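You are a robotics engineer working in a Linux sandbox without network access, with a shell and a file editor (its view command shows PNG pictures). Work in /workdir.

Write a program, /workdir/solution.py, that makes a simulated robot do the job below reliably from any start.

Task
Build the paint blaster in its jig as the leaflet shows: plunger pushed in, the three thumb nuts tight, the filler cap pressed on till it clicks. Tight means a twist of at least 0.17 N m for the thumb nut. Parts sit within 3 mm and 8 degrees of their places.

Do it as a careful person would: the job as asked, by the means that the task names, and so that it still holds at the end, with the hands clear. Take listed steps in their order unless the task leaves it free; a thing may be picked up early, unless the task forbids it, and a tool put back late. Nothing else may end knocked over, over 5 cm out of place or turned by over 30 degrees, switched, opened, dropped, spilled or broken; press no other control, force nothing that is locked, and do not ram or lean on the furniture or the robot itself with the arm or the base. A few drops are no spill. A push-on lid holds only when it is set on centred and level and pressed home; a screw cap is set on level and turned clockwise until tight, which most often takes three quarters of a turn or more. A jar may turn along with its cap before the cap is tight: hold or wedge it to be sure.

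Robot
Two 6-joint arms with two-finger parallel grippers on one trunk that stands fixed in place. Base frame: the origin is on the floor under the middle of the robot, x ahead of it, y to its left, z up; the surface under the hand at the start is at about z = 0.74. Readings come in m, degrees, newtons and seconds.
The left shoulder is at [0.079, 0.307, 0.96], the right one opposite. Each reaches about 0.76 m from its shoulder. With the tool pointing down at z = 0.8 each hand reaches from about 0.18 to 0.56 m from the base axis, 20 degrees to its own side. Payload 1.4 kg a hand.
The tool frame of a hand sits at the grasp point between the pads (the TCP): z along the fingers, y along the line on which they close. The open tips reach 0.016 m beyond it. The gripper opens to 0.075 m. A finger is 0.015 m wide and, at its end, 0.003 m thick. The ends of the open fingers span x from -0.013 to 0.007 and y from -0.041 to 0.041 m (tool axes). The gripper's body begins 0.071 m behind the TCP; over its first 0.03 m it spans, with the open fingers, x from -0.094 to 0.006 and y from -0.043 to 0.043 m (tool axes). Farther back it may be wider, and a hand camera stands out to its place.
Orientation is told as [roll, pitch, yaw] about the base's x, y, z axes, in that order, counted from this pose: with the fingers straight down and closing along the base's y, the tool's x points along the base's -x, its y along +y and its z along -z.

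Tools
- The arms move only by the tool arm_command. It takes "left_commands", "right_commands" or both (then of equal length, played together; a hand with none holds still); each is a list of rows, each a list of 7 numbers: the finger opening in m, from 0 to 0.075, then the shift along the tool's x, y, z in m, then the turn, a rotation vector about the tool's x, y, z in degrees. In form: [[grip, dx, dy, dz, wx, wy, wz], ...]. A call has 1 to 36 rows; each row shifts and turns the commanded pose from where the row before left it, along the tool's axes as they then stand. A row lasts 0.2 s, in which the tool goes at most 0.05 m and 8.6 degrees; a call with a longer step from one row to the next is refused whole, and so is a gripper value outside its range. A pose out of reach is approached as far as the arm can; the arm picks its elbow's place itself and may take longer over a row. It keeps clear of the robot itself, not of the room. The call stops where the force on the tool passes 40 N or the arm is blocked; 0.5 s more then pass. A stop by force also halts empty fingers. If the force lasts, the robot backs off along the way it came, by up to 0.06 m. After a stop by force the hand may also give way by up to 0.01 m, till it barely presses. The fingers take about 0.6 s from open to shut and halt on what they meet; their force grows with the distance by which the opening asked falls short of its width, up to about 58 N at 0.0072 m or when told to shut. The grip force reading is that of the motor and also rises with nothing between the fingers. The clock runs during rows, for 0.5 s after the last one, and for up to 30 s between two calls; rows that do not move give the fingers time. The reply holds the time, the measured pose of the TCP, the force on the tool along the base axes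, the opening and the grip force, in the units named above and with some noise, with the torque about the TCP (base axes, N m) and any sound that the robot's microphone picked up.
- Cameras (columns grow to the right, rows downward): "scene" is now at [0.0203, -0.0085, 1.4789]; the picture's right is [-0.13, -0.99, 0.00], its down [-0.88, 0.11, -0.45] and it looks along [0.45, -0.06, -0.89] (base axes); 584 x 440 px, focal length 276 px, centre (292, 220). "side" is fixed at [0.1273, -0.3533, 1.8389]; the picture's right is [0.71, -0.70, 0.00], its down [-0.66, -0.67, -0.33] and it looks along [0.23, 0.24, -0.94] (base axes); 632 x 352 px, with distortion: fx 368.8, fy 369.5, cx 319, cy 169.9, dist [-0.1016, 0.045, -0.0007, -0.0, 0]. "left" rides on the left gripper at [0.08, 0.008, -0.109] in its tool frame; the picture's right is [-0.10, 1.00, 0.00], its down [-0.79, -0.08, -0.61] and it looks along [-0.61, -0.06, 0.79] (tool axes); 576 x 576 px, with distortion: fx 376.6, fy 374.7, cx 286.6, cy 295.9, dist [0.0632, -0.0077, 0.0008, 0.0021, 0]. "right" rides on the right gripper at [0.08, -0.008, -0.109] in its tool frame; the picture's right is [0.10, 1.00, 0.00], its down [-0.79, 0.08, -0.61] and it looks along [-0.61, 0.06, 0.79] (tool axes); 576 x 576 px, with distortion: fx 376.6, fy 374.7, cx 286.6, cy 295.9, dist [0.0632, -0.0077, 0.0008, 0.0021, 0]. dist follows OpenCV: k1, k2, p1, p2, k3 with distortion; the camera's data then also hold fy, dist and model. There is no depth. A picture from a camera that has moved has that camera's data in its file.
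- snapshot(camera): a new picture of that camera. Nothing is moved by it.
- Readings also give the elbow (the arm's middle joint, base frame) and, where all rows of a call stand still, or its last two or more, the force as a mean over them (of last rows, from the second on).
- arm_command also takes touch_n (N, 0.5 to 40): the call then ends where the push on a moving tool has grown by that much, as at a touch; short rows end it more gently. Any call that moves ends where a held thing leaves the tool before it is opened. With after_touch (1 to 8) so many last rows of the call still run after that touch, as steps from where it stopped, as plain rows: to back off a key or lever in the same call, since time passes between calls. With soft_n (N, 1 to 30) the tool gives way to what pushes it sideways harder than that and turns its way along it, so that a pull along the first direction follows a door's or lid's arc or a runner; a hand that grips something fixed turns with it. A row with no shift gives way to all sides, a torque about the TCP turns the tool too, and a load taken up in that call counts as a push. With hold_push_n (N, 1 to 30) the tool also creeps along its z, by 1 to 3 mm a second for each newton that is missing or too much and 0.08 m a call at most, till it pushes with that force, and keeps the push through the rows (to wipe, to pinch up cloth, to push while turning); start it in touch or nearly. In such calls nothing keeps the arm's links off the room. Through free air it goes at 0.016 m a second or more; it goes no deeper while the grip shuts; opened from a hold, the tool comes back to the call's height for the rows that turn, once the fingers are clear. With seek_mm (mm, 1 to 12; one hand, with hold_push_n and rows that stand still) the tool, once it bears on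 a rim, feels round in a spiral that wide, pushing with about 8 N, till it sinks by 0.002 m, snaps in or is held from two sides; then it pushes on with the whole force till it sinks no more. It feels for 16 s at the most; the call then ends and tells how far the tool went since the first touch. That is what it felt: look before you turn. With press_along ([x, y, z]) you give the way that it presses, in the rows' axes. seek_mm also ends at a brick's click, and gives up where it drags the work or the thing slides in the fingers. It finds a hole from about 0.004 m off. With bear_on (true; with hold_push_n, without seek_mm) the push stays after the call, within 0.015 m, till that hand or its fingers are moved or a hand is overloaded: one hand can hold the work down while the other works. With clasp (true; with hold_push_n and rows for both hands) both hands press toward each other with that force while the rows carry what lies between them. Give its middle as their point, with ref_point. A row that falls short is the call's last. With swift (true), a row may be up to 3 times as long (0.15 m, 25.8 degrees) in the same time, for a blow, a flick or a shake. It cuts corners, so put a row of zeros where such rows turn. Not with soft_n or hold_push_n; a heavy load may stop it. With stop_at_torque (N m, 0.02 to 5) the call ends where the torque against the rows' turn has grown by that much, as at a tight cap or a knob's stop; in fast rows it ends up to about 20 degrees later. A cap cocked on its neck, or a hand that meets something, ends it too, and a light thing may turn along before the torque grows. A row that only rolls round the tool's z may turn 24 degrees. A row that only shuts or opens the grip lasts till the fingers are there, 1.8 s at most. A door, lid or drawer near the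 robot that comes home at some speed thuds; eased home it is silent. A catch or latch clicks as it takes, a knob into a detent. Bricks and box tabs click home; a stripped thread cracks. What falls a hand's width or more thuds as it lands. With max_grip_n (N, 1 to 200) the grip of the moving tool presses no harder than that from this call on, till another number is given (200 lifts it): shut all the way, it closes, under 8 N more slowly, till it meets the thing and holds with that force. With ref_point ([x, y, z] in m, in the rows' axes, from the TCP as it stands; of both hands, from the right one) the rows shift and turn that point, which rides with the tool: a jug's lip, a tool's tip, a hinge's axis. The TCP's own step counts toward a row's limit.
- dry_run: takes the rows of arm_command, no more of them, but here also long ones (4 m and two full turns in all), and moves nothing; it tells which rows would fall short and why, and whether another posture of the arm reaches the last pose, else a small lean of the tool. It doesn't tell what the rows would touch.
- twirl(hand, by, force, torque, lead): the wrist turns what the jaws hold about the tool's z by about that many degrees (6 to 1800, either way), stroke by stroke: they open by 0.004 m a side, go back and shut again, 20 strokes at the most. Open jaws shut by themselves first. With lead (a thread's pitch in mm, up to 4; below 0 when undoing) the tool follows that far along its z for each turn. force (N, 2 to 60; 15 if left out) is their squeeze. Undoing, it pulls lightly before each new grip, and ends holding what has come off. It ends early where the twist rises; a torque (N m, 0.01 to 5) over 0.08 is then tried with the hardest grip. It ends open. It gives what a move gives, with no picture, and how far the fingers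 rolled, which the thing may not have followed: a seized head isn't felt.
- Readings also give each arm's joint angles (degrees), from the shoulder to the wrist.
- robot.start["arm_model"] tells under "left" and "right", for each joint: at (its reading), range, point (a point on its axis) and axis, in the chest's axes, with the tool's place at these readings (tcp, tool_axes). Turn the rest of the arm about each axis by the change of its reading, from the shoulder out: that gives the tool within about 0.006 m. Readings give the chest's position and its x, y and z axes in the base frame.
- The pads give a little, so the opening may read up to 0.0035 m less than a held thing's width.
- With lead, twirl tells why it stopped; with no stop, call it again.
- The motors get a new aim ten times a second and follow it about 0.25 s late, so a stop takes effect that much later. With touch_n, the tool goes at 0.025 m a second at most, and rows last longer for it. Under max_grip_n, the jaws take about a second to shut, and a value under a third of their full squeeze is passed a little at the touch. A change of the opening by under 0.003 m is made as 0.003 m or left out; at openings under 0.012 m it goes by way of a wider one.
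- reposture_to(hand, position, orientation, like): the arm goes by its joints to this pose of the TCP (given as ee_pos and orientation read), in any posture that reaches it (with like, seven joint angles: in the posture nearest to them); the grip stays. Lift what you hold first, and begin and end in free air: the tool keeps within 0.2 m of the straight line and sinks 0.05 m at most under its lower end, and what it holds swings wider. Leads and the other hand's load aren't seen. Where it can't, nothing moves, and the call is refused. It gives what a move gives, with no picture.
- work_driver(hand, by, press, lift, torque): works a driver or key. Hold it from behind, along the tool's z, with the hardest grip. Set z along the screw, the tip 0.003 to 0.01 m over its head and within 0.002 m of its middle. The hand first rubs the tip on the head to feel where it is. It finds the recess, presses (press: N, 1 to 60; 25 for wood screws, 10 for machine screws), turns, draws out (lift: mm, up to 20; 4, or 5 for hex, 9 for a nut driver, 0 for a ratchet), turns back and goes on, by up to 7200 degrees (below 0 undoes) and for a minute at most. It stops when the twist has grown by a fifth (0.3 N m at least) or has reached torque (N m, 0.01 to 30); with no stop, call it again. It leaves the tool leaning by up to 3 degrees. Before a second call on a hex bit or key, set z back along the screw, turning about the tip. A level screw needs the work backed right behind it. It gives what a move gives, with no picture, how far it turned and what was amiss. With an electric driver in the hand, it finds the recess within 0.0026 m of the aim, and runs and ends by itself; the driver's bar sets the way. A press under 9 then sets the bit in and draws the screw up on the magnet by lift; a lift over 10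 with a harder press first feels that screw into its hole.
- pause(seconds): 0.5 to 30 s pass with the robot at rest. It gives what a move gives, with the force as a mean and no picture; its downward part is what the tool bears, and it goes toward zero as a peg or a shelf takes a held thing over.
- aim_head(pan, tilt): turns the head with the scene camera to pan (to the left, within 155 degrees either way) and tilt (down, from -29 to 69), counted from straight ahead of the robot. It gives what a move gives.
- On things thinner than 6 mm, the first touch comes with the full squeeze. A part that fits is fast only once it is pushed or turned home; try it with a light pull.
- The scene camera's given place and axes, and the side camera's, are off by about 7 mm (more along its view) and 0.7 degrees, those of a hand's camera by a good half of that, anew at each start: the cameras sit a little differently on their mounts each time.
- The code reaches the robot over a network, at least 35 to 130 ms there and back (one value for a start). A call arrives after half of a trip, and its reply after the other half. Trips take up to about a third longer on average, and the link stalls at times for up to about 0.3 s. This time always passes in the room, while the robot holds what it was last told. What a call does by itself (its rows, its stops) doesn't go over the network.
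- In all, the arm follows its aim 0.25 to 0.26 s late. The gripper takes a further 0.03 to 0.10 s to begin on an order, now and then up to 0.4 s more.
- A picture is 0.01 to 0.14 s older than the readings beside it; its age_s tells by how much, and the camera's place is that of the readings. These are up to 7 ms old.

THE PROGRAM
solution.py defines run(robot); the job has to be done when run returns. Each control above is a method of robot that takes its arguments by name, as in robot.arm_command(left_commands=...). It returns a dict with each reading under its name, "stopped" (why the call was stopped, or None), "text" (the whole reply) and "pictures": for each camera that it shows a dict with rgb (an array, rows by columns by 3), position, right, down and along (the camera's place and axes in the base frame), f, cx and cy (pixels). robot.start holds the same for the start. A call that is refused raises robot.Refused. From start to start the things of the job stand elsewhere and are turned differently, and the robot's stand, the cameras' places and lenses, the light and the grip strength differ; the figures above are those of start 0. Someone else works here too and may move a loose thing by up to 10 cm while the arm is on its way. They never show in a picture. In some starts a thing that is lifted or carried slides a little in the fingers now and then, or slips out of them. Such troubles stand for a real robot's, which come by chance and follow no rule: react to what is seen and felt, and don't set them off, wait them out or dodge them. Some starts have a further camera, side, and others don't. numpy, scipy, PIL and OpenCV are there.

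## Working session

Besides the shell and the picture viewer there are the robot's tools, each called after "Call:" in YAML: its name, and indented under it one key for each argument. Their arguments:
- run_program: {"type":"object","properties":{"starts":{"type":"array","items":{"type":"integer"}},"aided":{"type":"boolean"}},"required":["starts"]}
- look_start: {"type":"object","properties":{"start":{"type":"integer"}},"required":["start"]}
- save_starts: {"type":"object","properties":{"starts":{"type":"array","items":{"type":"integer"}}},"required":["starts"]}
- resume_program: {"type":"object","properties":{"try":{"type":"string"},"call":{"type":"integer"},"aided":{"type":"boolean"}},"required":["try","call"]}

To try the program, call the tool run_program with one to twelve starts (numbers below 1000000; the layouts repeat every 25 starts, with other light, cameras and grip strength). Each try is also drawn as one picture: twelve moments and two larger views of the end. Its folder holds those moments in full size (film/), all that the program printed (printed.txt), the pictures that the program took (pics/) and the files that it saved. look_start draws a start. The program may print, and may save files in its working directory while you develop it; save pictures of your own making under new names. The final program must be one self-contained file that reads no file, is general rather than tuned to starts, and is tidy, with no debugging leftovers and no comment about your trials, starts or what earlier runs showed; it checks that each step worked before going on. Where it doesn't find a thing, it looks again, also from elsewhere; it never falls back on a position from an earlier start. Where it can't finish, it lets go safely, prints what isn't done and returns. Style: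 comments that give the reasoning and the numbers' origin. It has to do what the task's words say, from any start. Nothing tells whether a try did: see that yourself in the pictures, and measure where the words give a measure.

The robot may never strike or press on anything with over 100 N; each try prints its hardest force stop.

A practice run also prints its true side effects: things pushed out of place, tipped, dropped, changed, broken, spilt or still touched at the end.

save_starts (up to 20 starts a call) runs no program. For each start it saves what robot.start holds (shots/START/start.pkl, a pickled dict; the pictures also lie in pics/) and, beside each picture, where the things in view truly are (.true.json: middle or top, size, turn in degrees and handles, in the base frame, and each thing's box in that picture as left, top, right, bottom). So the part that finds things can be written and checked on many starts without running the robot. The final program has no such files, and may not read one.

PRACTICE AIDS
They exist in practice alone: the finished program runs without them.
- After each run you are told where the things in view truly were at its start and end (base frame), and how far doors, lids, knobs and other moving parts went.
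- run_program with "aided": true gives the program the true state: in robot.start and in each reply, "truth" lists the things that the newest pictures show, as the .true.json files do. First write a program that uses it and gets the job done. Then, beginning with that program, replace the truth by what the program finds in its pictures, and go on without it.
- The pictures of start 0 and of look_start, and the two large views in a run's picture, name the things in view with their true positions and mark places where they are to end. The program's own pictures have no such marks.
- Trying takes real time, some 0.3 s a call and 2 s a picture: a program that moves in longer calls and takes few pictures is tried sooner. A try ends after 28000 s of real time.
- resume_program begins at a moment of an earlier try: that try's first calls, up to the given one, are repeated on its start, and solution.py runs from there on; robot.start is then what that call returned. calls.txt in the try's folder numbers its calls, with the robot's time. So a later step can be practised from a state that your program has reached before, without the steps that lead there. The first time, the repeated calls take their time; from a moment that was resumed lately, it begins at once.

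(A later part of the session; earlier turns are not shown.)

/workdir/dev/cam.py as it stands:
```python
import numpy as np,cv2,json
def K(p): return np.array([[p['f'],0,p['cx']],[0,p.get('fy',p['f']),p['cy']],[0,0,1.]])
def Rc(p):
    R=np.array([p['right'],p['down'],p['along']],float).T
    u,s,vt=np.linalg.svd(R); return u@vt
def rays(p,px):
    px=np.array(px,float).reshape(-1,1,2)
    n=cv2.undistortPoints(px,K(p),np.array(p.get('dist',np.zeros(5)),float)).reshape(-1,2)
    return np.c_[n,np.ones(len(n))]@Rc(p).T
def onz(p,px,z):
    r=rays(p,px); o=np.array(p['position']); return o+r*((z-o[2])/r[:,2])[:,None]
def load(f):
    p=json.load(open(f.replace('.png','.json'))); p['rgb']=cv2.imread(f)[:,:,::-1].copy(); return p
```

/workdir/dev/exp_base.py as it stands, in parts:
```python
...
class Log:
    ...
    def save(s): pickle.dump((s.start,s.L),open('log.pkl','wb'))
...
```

View /workdir/tmp/a.png

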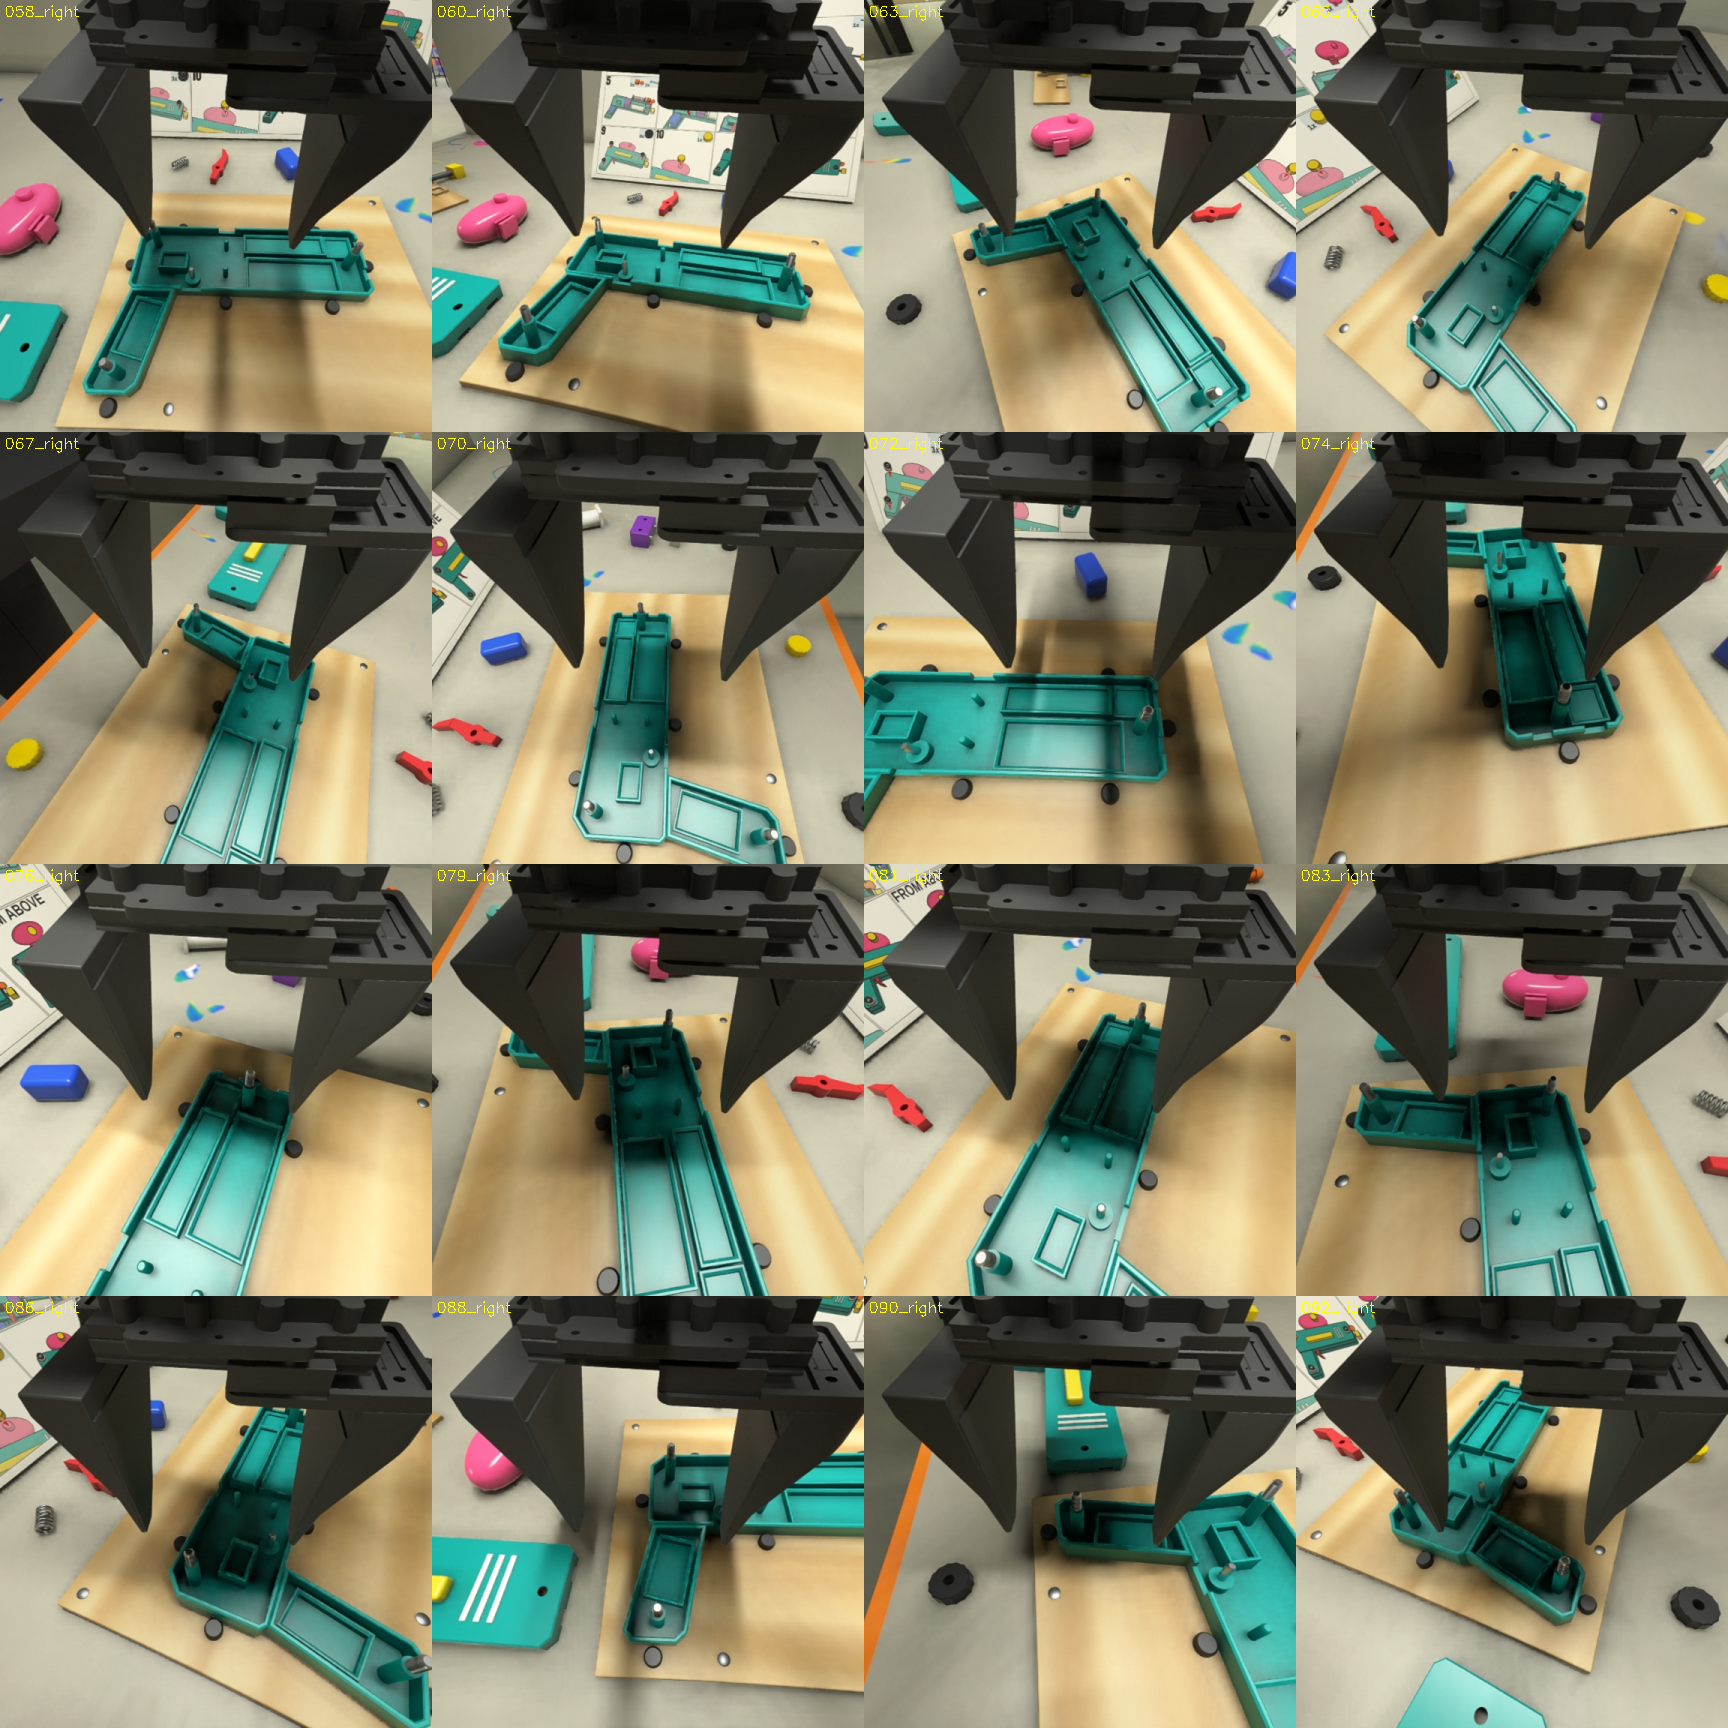

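```bash
cd /workdir/dev; cat > rect.py <<'E'
from cam import *
def rect(p,o,ex,ey,xr,yr,s=4,grid=10):
    a,b=np.meshgrid(np.arange(xr[0]*s,xr[1]*s)/s,np.arange(yr[1]*s,yr[0]*s,-1)/s)
    P=np.array(o)+(a[...,None]*np.array(ex)+b[...,None]*np.array(ey))/1000
    X=(P.reshape(-1,3)-p['position'])@Rc(p)
    px=cv2.projectPoints(X,np.zeros(3),np.zeros(3),K(p),np.array(p.get('dist',np.zeros(5)),float))[0].reshape(*a.shape,2).astype(np.float32)
    im=cv2.remap(np.ascontiguousarray(p['rgb'][:,:,::-1]),px[...,0],px[...,1],cv2.INTER_CUBIC)
    im=(255*(im/255.)**0.7).astype(np.uint8)
    for x in range(int(np.ceil(xr[0]/grid))*grid,int(xr[1]),grid):
        u=int((x-xr[0])*s); cv2.putText(im,str(x),(u-8,12),0,0.35,(0,0,255),1)
        for y in range(int(np.ceil(yr[0]/grid))*grid,int(yr[1]),grid):
            v=int((yr[1]-y)*s); cv2.circle(im,(u,v),1,(0,0,255),-1); cv2.putText(im,str(y),(0,v+4),0,0.35,(0,0,255),1)
    return im
E
python3 -c "
from rect import *
ims=[rect(load(f'../runs/007_start0/pics/{n}_right.png'),[0.425,-0.084,0.763],[0,-1,0],[1,0,0],(-140,140),(-100,100),3) for n in ('058','063','065','070')]
cv2.imwrite('../tmp/a.png',np.vstack([np.hstack(ims[:2]),np.hstack(ims[2:])]))
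"
```

```text
(no output)
```

View /workdir/tmp/a.png

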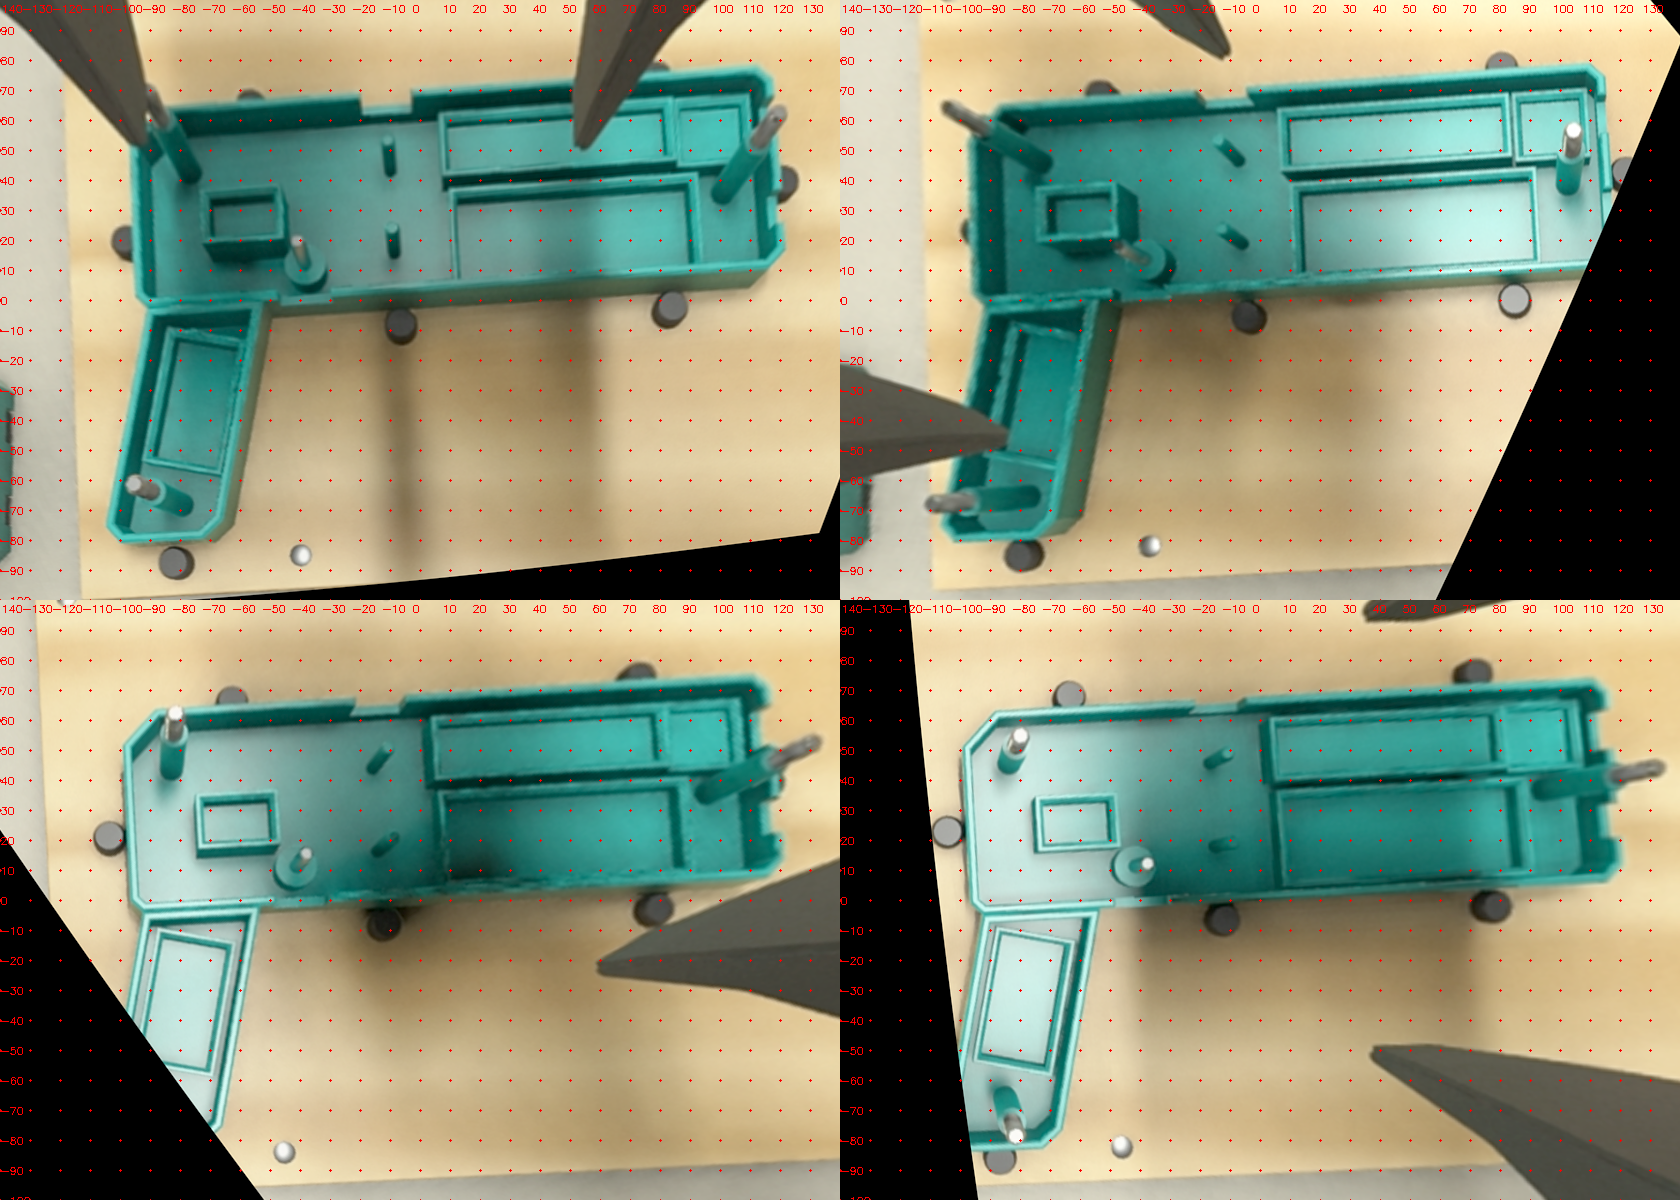

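```bash
mkdir -p /workdir/src; cd /workdir/src; cat > a_geom.py <<'E'
import cv2
import numpy as np
from scipy.spatial.transform import Rotation

# ---------------------------------------------------------------------------------------------
# Geometry. All lengths are in mm and all poses are 4 x 4 matrices; only Arm talks in metres.
# ---------------------------------------------------------------------------------------------
X, Y, Z = np.eye(3)


def unit(v):
    v = np.asarray(v, float)
    return v / np.maximum(np.linalg.norm(v, axis=-1, keepdims=True), 1e-12)


def rot(v):
    """Rotation matrix of a rotation vector in radians."""
    return cv2.Rodrigues(np.array(v, float))[0]


def rotvec(R):
    return Rotation.from_matrix(R[:3, :3]).as_rotvec()


def pose(R=None, p=(0, 0, 0)):
    T = np.eye(4)
    T[:3, 3] = p
    if R is not None:
        T[:3, :3] = R
    return T


def shift(x=0.0, y=0.0, z=0.0):
    return pose(None, (x, y, z))


def turn(axis, degrees):
    return pose(rot(unit(axis) * np.radians(degrees)))


def flat(x, y, z, yaw):
    return shift(x, y, z) @ turn(Z, yaw)


def inv(T):
    return pose(T[:3, :3].T, -T[:3, :3].T @ T[:3, 3])


def apply(T, P):
    return np.asarray(P, float) @ T[:3, :3].T + T[:3, 3]


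def twist(v):
    """The pose of a small motion: a shift in mm, then a rotation vector in radians."""
    return pose(rot(v[3:]), v[:3])


def untwist(T):
    return np.r_[T[:3, 3], rotvec(T)]


def yaw_of(T):
    return np.degrees(np.arctan2(T[1, 0], T[0, 0]))


def tilt_of(T):
    return np.degrees(np.arccos(np.clip(T[2, 2], -1, 1)))


def wrap(degrees, period=360.0):
    return (degrees + period / 2) % period - period / 2


def gap(A, B):
    """Distance in mm and angle in degrees between two poses."""
    d = untwist(inv(A) @ B)
    return np.linalg.norm(d[:3]), np.degrees(np.linalg.norm(d[3:]))


def square_up(R):
    u, _, vt = np.linalg.svd(np.array(R, float))
    return u @ vt


# A solid is convex and given as a stack of rings of points: an array (rings, corners, 3).
def prism(outline, z0, z1):
    o = np.array(outline, float)
    return np.array([np.c_[o, np.full(len(o), z)] for z in (z0, z1)])


def box(x0, x1, y0, y1, z0, z1):
    return prism([(x0, y0), (x1, y0), (x1, y1), (x0, y1)], z0, z1)


def lathe(x, y, profile, n=16, phase=0.0):
    """Round solid about a vertical axis; the profile lists (radius, height)."""
    a = (np.arange(n) + phase) * 2 * np.pi / n
    return np.array([np.c_[x + r * np.cos(a), y + r * np.sin(a), np.full(n, z)] for r, z in profile])


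def post(x, y, r, z0, z1, n=16):
    return lathe(x, y, [(r, z0), (r, z1)], n)


def along_x(solid):
    """Lay a solid down, so that its z becomes x (and its x, y become y, z)."""
    return solid[..., [2, 0, 1]]


def inset(outline, d):
    o = np.array(outline, float)
    t = unit(np.roll(o, -1, 0) - o)
    n = np.c_[-t[:, 1], t[:, 0]]
    m = np.roll(n, 1, 0)
    return o + d * (n + m) / (1 + (n * m).sum(1))[:, None]


def walls(outline, thick, z0, z1, notches=()):
    """Walls inside an anticlockwise outline. A notch is (side, axis, from, to, sill height)."""
    o, i = np.array(outline, float), inset(outline, thick)
    out = []
    for k in range(len(o)):
        k1 = (k + 1) % len(o)
        a, b = o[k], i[k]
        for _, axis, c0, c1, sill in [n for n in notches if n[0] == k]:
            for c, top in ((c0, z1), (c1, sill)):
                a1, b1 = a.copy(), b.copy()
                a1[axis] = b1[axis] = c
                out.append(prism([a, a1, b1, b], z0, top))
                a, b = a1, b1
        out.append(prism([a, o[k1], i[k1], b], z0, z1))
    return out


def pocket(x, y, dx, dy, z0, z1, thick, yaw=0.0):
    """Low walls round an opening of dx by dy with its middle at x, y."""
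    a, b = dx / 2 + thick, dy / 2 + thick
    return [apply(flat(x, y, 0, yaw), s) for s in walls([(-a, -b), (a, -b), (a, b), (-a, b)], thick, z0, z1)]


class Shape:
    """A body made of convex solids, with points along all its real edges."""

    def __init__(self, items, step=3.0):
        """items: (solid, colour) pairs. A colour of None marks a solid that only hides others."""
        verts, planes, first, edges = [], [], [], []
        for solid, colour in items:
            k, n = solid.shape[:2]
            idx = np.arange(k * n).reshape(k, n) + sum(map(len, verts))
            mid = solid.mean((0, 1))
            nxt = np.roll(solid, -1, 1)
            side = np.cross(nxt[1:] - solid[:-1], solid[1:] - nxt[:-1]).reshape(-1, 3)
            caps = [np.cross(solid[r] - mid, nxt[r] - mid).sum(0) for r in (0, -1)]
            at = np.vstack([((solid[1:] + nxt[:-1]) / 2).reshape(-1, 3), solid[0].mean(0), solid[-1].mean(0)])
            normal = unit(np.vstack([side] + caps))
            normal *= np.where(((at - mid) * normal).sum(1) < 0, -1, 1)[:, None]
            f0 = sum(map(len, planes))
            face = np.arange((k - 1) * n).reshape(k - 1, n) + f0
            rings = np.vstack([np.full(n, f0 + (k - 1) * n), face, np.full(n, f0 + (k - 1) * n + 1)])
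            if colour is not None:
                tag = np.full(1, len(first))
                for parts in ((idx, np.roll(idx, -1, 1), rings[:-1], rings[1:]),
                              (idx[:-1], idx[1:], np.roll(face, 1, 1), face)):
                    edges.append(np.stack([a.ravel() for a in np.broadcast_arrays(*parts, tag)], 1))
            first.append(f0)
            planes.append(np.c_[normal, -(at * normal).sum(1)])
            verts.append(solid.reshape(-1, 3))
        self.solids = [s for s, _ in items]
        self.colours = [c for _, c in items]
        self.verts, self.planes, self.first = np.vstack(verts), np.vstack(planes), np.array(first)
        self.middle = (self.verts.min(0) + self.verts.max(0)) / 2
        self.radius = np.linalg.norm(self.verts - self.middle, axis=1).max()
        e = np.vstack(edges) if edges else np.zeros((0, 5), int)
        length = np.linalg.norm(self.verts[e[:, 1]] - self.verts[e[:, 0]], axis=1)
        count = np.maximum(1, np.round(length / step)).astype(int)
        frac = np.concatenate([(np.arange(c) + 0.5) / c for c in count] + [np.zeros(0)])
        e, share = np.repeat(e, count, 0), np.repeat(length / count, count)
        a, b = self.verts[e[:, 0]], self.verts[e[:, 1]]
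        P, n1, n2 = a + (b - a) * frac[:, None], self.planes[e[:, 2], :3], self.planes[e[:, 3], :3]
        # Where two solids meet flush, or an edge is buried, there is nothing to see: probe the
        # three sectors round the edge, a fraction of a mm away.
        t = unit(b - a)
        u1, u2 = np.cross(t, n1), np.cross(t, n2)
        u1 *= -np.sign((u1 * n2).sum(1))[:, None]
        u2 *= -np.sign((u2 * n1).sum(1))[:, None]
        s1, s2, s3 = (self.contains(P + 0.15 * d) for d in (n1 + u1, n2 + u2, unit(n1 + n2)))
        keep = ((~s1 & ~s2) | ((s1 ^ s2) & s3)) & (share > 0.3)
        self.ends, self.frac = e[keep, :2], frac[keep]
        self.points, self.tangents, self.n1, self.n2 = P[keep], t[keep], n1[keep], n2[keep]
        self.share, self.owner, self.hollow = share[keep], e[keep, 4], s3[keep]
        # Faces that meet at under 35 degrees are facets of something round: no crease shows.
        self.sharp = (self.n1 * self.n2).sum(1) < 0.82

    def contains(self, P, margin=0.0):
        if not len(P):
            return np.zeros(0, bool)
        d = P @ self.planes[:, :3].T + self.planes[:, 3]
        return (np.maximum.reduceat(d, self.first, 1) < margin).any(1)

    def blocks(self, P, eye):
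        """Which of the sight lines from the points P to the eye pass through this body."""
        out = np.zeros(len(P), bool)
        ray = eye - P
        t = np.clip(((self.middle - P) * ray).sum(1) / (ray * ray).sum(1), 0, 1)
        near = np.linalg.norm(P + ray * t[:, None] - self.middle, axis=1) < self.radius
        if near.any():
            planes = self.planes.astype(np.float32)
            d0 = planes[:, :3] @ P[near].T.astype(np.float32) + planes[:, 3:]
            rate = (planes[:, :3] @ eye.astype(np.float32) + planes[:, 3])[:, None] - d0
            t = -d0 / np.where(np.abs(rate) < 1e-6, np.float32(1e-6), rate)
            inward = rate <= -1e-6
            enter = np.maximum.reduceat(np.where(inward, t, np.float32(0)), self.first)
            leave = np.minimum.reduceat(np.where(inward, np.float32(1), t), self.first)
            out[near] = (np.maximum(enter, 0) < np.minimum(leave, 1) - 1e-4).any(0)
        return out
E
cat > /workdir/dev/ba.py <<'E'
import sys; sys.path.insert(0,'/workdir/src')
from a_geom import *
import json,pickle,glob
class Pic:
    def __init__(s,p):
        s.rgb=p['rgb']; s.f=np.array([p['f'],p.get('fy',p['f'])]); s.c=np.array([p['cx'],p['cy']]); s.d=np.array(p.get('dist',np.zeros(5)),float)
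        s.read=pose(square_up(np.array([p['right'],p['down'],p['along']]).T),np.array(p['position'])*1000)
        s.img=cv2.GaussianBlur(np.log(s.rgb.astype(np.float32)+25),(0,0),0.6)
    def project(s,P):
        z=np.maximum(P[:,2],1); x=P[:,0]/z;y=P[:,1]/z;r=np.minimum(x*x+y*y,3);k1,k2,p1,p2,k3=s.d
        g=1+r*(k1+r*(k2+r*k3))
        return np.c_[x*g+2*p1*x*y+p2*(r+2*x*x),y*g+p1*(r+2*y*y)+2*p2*x*y]*s.f+s.c
def loadpic(f):
    p=json.load(open(f.replace('.png','.json'))); p['rgb']=cv2.imread(f)[:,:,::-1].copy(); return Pic(p)
def visible(sh,T,pic,occ=(),mask=None):
    eye=inv(T)[:3,3]; ray=unit(eye-sh.points)
    a=(ray*sh.n1).sum(1);b=(ray*sh.n2).sum(1)
    sil=(a>0)!=(b>0); ok=sil|((a>0)&sh.sharp)
    i=np.where(ok)[0]; Pc=apply(T,sh.points[i]); px=pic.project(Pc); h,w=pic.rgb.shape[:2]
    k=(px>3).all(1)&(px[:,0]<w-4)&(px[:,1]<h-4)&(Pc[:,2]>30); i=i[k];px=px[k]
    if mask is not None: i=i[~mask[px[:,1].round().astype(int),px[:,0].round().astype(int)]]
    out=np.where(sh.hollow[i,None],sh.n1[i]*(a[i,None]>0)+sh.n2[i]*(b[i,None]>0),unit(sh.n1[i]+sh.n2[i]))
    P=sh.points[i]+0.1*out+0.3*ray[i]
    k=~sh.blocks(P,eye)
    for s2,T2 in occ: k&=~s2.blocks(apply(inv(T2)@T,P),inv(T2)[:3,3])
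    return i[k],sil[i[k]]
def profiles(img,px,n,R,st=0.5):
    s=np.arange(-R-1,R+1.01,st); t=np.c_[-n[:,1],n[:,0]]; acc=0
    for o in (-1.2,0,1.2):
        q=(px[:,None]+n[:,None]*s[None,:,None]+o*t[:,None]).astype(np.float32)
        acc=acc+cv2.remap(img,q[...,0],q[...,1],cv2.INTER_LINEAR,borderMode=cv2.BORDER_REPLICATE)
    return s,acc/3
def measure(sh,T,pic,i,sig):
    Pc=apply(T,sh.points[i]); px=pic.project(Pc); t=pic.project(Pc+0.5*sh.tangents[i]@T[:3,:3].T)-px
    L=np.linalg.norm(t,axis=1); n=np.c_[-t[:,1],t[:,0]]/L[:,None]
    s,v=profiles(pic.img,px,n,2.5*sig+1)
    d=v[:,2:]-v[:,:-2]; s=s[1:-1]
    m=d.mean(2,keepdims=True); g=np.sqrt(m[...,0]**2+4*((d-m)**2).mean(2))
    pk=(g[:,1:-1]>=g[:,:-2])&(g[:,1:-1]>g[:,2:]); den=g[:,:-2]-2*g[:,1:-1]+g[:,2:]
    off=s[1:-1]+0.5*np.clip(0.5*(g[:,:-2]-g[:,2:])/np.minimum(den,-1e-9),-.5,.5); gg=g[:,1:-1]
    w=pk*(gg**2/(gg**2+0.08**2))*np.exp(-0.5*(off/sig)**2); W=w.sum(1)
    o=(w*off).sum(1)/np.maximum(W,1e-9); var=(w*(off-o[:,None])**2).sum(1)/np.maximum(W,1e-9)
    wt=np.minimum(W,1)/(1+var/0.5)*np.minimum(sh.share[i]*L*2/4,1.5)
    return px,n,o,wt
def draw(pic,px,col=(0,0,255),sc=3,im=None,gam=0.7):
    if im is None: im=cv2.resize((255*(pic.rgb[:,:,::-1]/255.)**gam).astype(np.uint8),None,fx=sc,fy=sc,interpolation=cv2.INTER_CUBIC)
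    for p in px: cv2.circle(im,tuple((((p+0.5)*sc-0.5)*16).round().astype(int).tolist()),12,col,-1,cv2.LINE_AA,4)
    return im
def bundle(fn,prm,free,pics,Ts,sig,mask=None,step=2.0,pri=2.0,extra=None,pw=None,occ=None,T0=None):
    """one round; Ts: camera<-object, updated in place. free: names of parameters."""
    sh=Shape(fn(prm),step); m=len(free); dV=[]
    for k in free:
        q=dict(prm); q[k]+=0.05; dV.append((np.vstack([s.reshape(-1,3) for s,_ in fn(q)])-sh.verts)/0.05)
    dV=np.array(dV).reshape(m,len(sh.verts),3)
    N=m+6*len(pics); H=np.zeros((N,N)); b=np.zeros(N); res=[]
    for j,(pic,T) in enumerate(zip(pics,Ts)):
        i,_=visible(sh,T,pic,occ(j) if occ else (),mask(j) if callable(mask) else mask)
        if len(i)==0: H[m+6*j:m+6*j+6,m+6*j:m+6*j+6]+=np.eye(6); continue
        px,n,o,w=measure(sh,T,pic,i,sig); P=sh.points[i]; Pc=apply(T,P)
        G=np.stack([((pic.project(Pc+0.05*T[:3,a])-px)*n).sum(1)/0.05 for a in range(3)],1)
        f=sh.frac[i][None,:,None]; dP=dV[:,sh.ends[i,0]]*(1-f)+dV[:,sh.ends[i,1]]*f
        J=np.c_[(dP*G).sum(2).T,G,np.cross(P,G)]; ix=np.r_[:m,m+6*j:m+6*j+6]
        H[np.ix_(ix,ix)]+=J.T@(J*w[:,None]); b[ix]+=J.T@(w*o); res.append((np.sqrt((w*o*o).sum()/max(w.sum(),1e-9)),w.mean()))
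        H[ix[m:],ix[m:]]+=np.r_[[.02]*3,[20]*3]
        if pw is not None:
            H[ix[m:],ix[m:]]+=pw; b[ix[m:]]-=pw*untwist(inv(T0[j])@T)
    H[np.arange(m),np.arange(m)]+=1/pri**2*4
    d=np.linalg.solve(H,b); sd=np.sqrt(np.diag(np.linalg.inv(H)))[:m]
    for k,x in zip(free,d): prm[k]+=x
    for j in range(len(pics)): Ts[j]=Ts[j]@twist(d[m+6*j:m+6*j+6])
    return np.array(res),dict(zip(free,sd))
def static_mask(pics):
    a=np.array([p.rgb.astype(int) for p in pics]); m=((a.max(3)-a.min(3)<28)).mean(0)>0.85
    m=cv2.morphologyEx(m.astype(np.uint8),cv2.MORPH_OPEN,np.ones((3,3))); 
    n,l=cv2.connectedComponents(m); m=(l==l[-5,288])
    return cv2.dilate(m.astype(np.uint8),np.ones((9,9)))>0
E
cat > /workdir/dev/shellfit.py <<'E'
from ba import *
P0=dict(L=220,H=68,c0=4,c1x=10,c1y=11,c2=5,c3=5.5,wt=2.5,h=14,fl=2.5,ng=10,
 gx0=4,gx1=46,gy=0.0,g1x=-13,g1y=-74,g2x=-9,gb=-82,g3x=20,g4x=28,g4y=-75,
 tn0=79,tn1=96,tnz=10,bn0=49,bn1=66,bnz=10,pn0=12,pn1=26,pnz=11,nn0=45,nn1=58,nnz=11,
 s1x=16,s1y=53,s2x=204,s2y=35,s3x=9,s3y=-66,sr=3.6,sz=29,str=2.5,stz=45,
 p1x=86,p1y=18,p2x=86,p2y=49,pr=1.8,pz=12,tx=57,ty=12,tr=6,tz=9,tpr=1.5,tpz=24,
 cx=148,cy=20,cdx=81,cdy=29,cz=7,pt=1.5,bx=145,by=52,bdx=75,bdy=17,bz=9,nx=197,ny=52,ndx=19,ndy=19,nz=8,
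 sx=38,sy=27,sdx=23,sdy=14,spz=11,ax=17,ay=-34,adx=23,ady=43,az=7,aa=-12)
def shell(p):
    g=type('o',(),p)
    body=[(g.c0,0),(g.L-g.c3,0),(g.L,g.c3),(g.L,g.H-g.c2),(g.L-g.c2,g.H),(g.c1x,g.H),(0,g.H-g.c1y),(0,g.c0)]
    grip=[(g.gx0,g.gy),(g.g1x,g.g1y),(g.g2x,g.gb),(g.g3x,g.gb),(g.g4x,g.g4y),(g.gx1,g.gy)]
    S=[prism(body,0,g.fl),prism(grip,0,g.fl)]
    S+=walls(body,g.wt,g.fl,g.h,[(0,0,g.bn0,g.bn1,g.bnz),(2,1,g.pn0,g.pn1,g.pnz),(2,1,g.nn0,g.nn1,g.nnz),(4,0,g.tn1,g.tn0,g.tnz)])
    S+=walls(grip,g.wt,g.fl,g.h)
    M=[]
    for x,y in ((g.s1x,g.s1y),(g.s2x,g.s2y),(g.s3x,g.s3y)):
        S.append(post(x,y,g.sr,g.fl,g.sz)); M.append(post(x,y,g.str,g.sz,g.stz))
    S+=[post(g.p1x,g.p1y,g.pr,g.fl,g.pz),post(g.p2x,g.p2y,g.pr,g.fl,g.pz),post(g.tx,g.ty,g.tr,g.fl,g.tz)]
    M.append(post(g.tx,g.ty,g.tpr,g.tz,g.tpz))
    S+=pocket(g.cx,g.cy,g.cdx,g.cdy,g.fl,g.cz,g.pt)+pocket(g.bx,g.by,g.bdx,g.bdy,g.fl,g.bz,g.pt)+pocket(g.nx,g.ny,g.ndx,g.ndy,g.fl,g.nz,g.pt)
    S+=pocket(g.sx,g.sy,g.sdx,g.sdy,g.fl,g.spz,g.pt)+pocket(g.ax,g.ay,g.adx,g.ady,g.fl,g.az,g.pt,g.aa)
    return [(s,'teal') for s in S]+[(s,'metal') for s in M]
WS=flat(425,-84,748,-90)@shift(-103.5,7,0)
def teal(pic):
    a=pic.rgb.astype(np.float32); return np.clip(((a[...,1]+a[...,2])/2-a[...,0])/(a[...,1]+20)*8,-.0,1)
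def coarse(sh,T,pic,mask,sigs=(10,7,5,3,2,2)):
    q=Pic.__new__(Pic); q.__dict__.update(pic.__dict__); q.img=np.repeat(cv2.GaussianBlur(teal(pic),(0,0),1.0)[...,None],3,2)
    for sg in sigs:
        i,sil=visible(sh,T,pic,(),mask); i=i[sil]
        Pc=apply(T,sh.points[i]); px=pic.project(Pc)
        im=np.zeros((576,576),np.uint8)
        for s in sh.solids: cv2.fillConvexPoly(im,cv2.convexHull(pic.project(apply(T,s.reshape(-1,3))).round().astype(np.int32)),1)
        er=cv2.erode(im,np.ones((5,5))); i=i[er[px[:,1].astype(int),px[:,0].astype(int)]==0]
        px,n,o,w=measure(sh,T,q,i,sg); P=sh.points[i]; Pc=apply(T,P)
        G=np.stack([((pic.project(Pc+0.05*T[:3,a])-px)*n).sum(1)/0.05 for a in range(3)],1); J=np.c_[G,np.cross(P-[100,10,10],G)]
        d=np.linalg.solve(J.T@(J*w[:,None])+np.diag([.1]*3+[1e4,1e4,1e3])*sg,J.T@(w*o)); T=T@shift(100,10,10)@twist(d)@shift(-100,-10,-10)
    return T
if __name__=='__main__':
    fs=sorted(glob.glob('../runs/007_start0/pics/*right.png'))[1:]+sorted(glob.glob('../runs/004_start0/pics/*right.png'))[-4:]
    pics=[loadpic(f) for f in fs]; mask=static_mask(pics); np.save('../tmp/maskR.npy',mask)
    prm={k:float(v) for k,v in P0.items()}; sh=Shape(shell(prm),2.5)
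    Ts=[coarse(sh,inv(p.read)@WS@shift(100,0,0)@turn(Z,3)@shift(-100,0,0),p,mask) for p in pics]
    free=[k for k in prm if k not in('L','ng')]
    for sg in (3,3,2.5,2,2,1.5,1.5,1.2,1,1,1,1):
        r,sd=bundle(shell,prm,free,pics,Ts,sg,mask,2.5); print(sg,r.mean(0).round(3),flush=True)
    print({k:round(float(v),1) for k,v in prm.items()}); pickle.dump((fs,prm,Ts),open('../tmp/shell.pkl','wb'))
    sh=Shape(shell(prm),1.5); ims=[]
    for j in (0,5):
        i,_=visible(sh,Ts[j],pics[j],(),mask); ims.append(draw(pics[j],pics[j].project(apply(Ts[j],sh.points[i])))[::-1,::-1][850:])
    cv2.imwrite('../tmp/a.png',np.vstack(ims))
E
cd /workdir/dev; time python3 shellfit.py
```

```text
3 [1.513 0.087]
3 [1.173 0.085]
2.5 [0.938 0.115]
2 [0.796 0.167]
2 [0.738 0.174]
1.5 [0.651 0.254]
1.5 [0.626 0.263]
1.2 [0.581 0.329]
1 [0.547 0.37 ]
1 [0.536 0.383]
1 [0.528 0.392]
1 [0.523 0.393]
{'L': 220.0, 'H': 68.7, 'c0': 2.9, 'c1x': 10.4, 'c1y': 11.2, 'c2': 4.2, 'c3': 5.1, 'wt': 1.4, 'h': 15.4, 'fl': 2.3, 'ng': 10.0, 'gx0': 3.9, 'gx1': 42.7, 'gy': -0.2, 'g1x': -13.1, 'g1y': -74.5, 'g2x': -8.4, 'gb': -80.4, 'g3x': 19.4, 'g4x': 25.6, 'g4y': -75.6, 'tn0': 79.9, 'tn1': 97.7, 'tnz': 6.8, 'bn0': 49.0, 'bn1': 66.6, 'bnz': 14.0, 'pn0': 15.3, 'pn1': 27.1, 'pnz': 10.9, 'nn0': 45.6, 'nn1': 59.4, 'nnz': 9.3, 's1x': 16.2, 's1y': 53.7, 's2x': 207.1, 's2y': 34.2, 's3x': 8.3, 's3y': -67.2, 'sr': 4.2, 'sz': 31.5, 'str': 2.7, 'stz': 45.1, 'p1x': 87.2, 'p1y': 17.2, 'p2x': 86.8, 'p2y': 48.4, 'pr': 0.0, 'pz': 13.7, 'tx': 55.7, 'ty': 11.2, 'tr': 4.7, 'tz': 11.4, 'tpr': 0.1, 'tpz': 25.9, 'cx': 151.8, 'cy': 20.7, 'cdx': 84.1, 'cdy': 34.8, 'cz': 8.5, 'pt': 0.0, 'bx': 146.9, 'by': 53.4, 'bdx': 78.6, 'bdy': 21.6, 'bz': 10.1, 'nx': 201.1, 'ny': 53.6, 'ndx': 26.1, 'ndy': 23.9, 'nz': 7.2, 'sx': 37.3, 'sy': 29.0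, 'sdx': 27.7, 'sdy': 17.9, 'spz': 16.9, 'ax': 16.4, 'ay': -32.6, 'adx': 24.7, 'ady': 45.7, 'az': 7.7, 'aa': -12.7}
real	0m14.381s
user	0m24.984s
sys	0m0.830s
```

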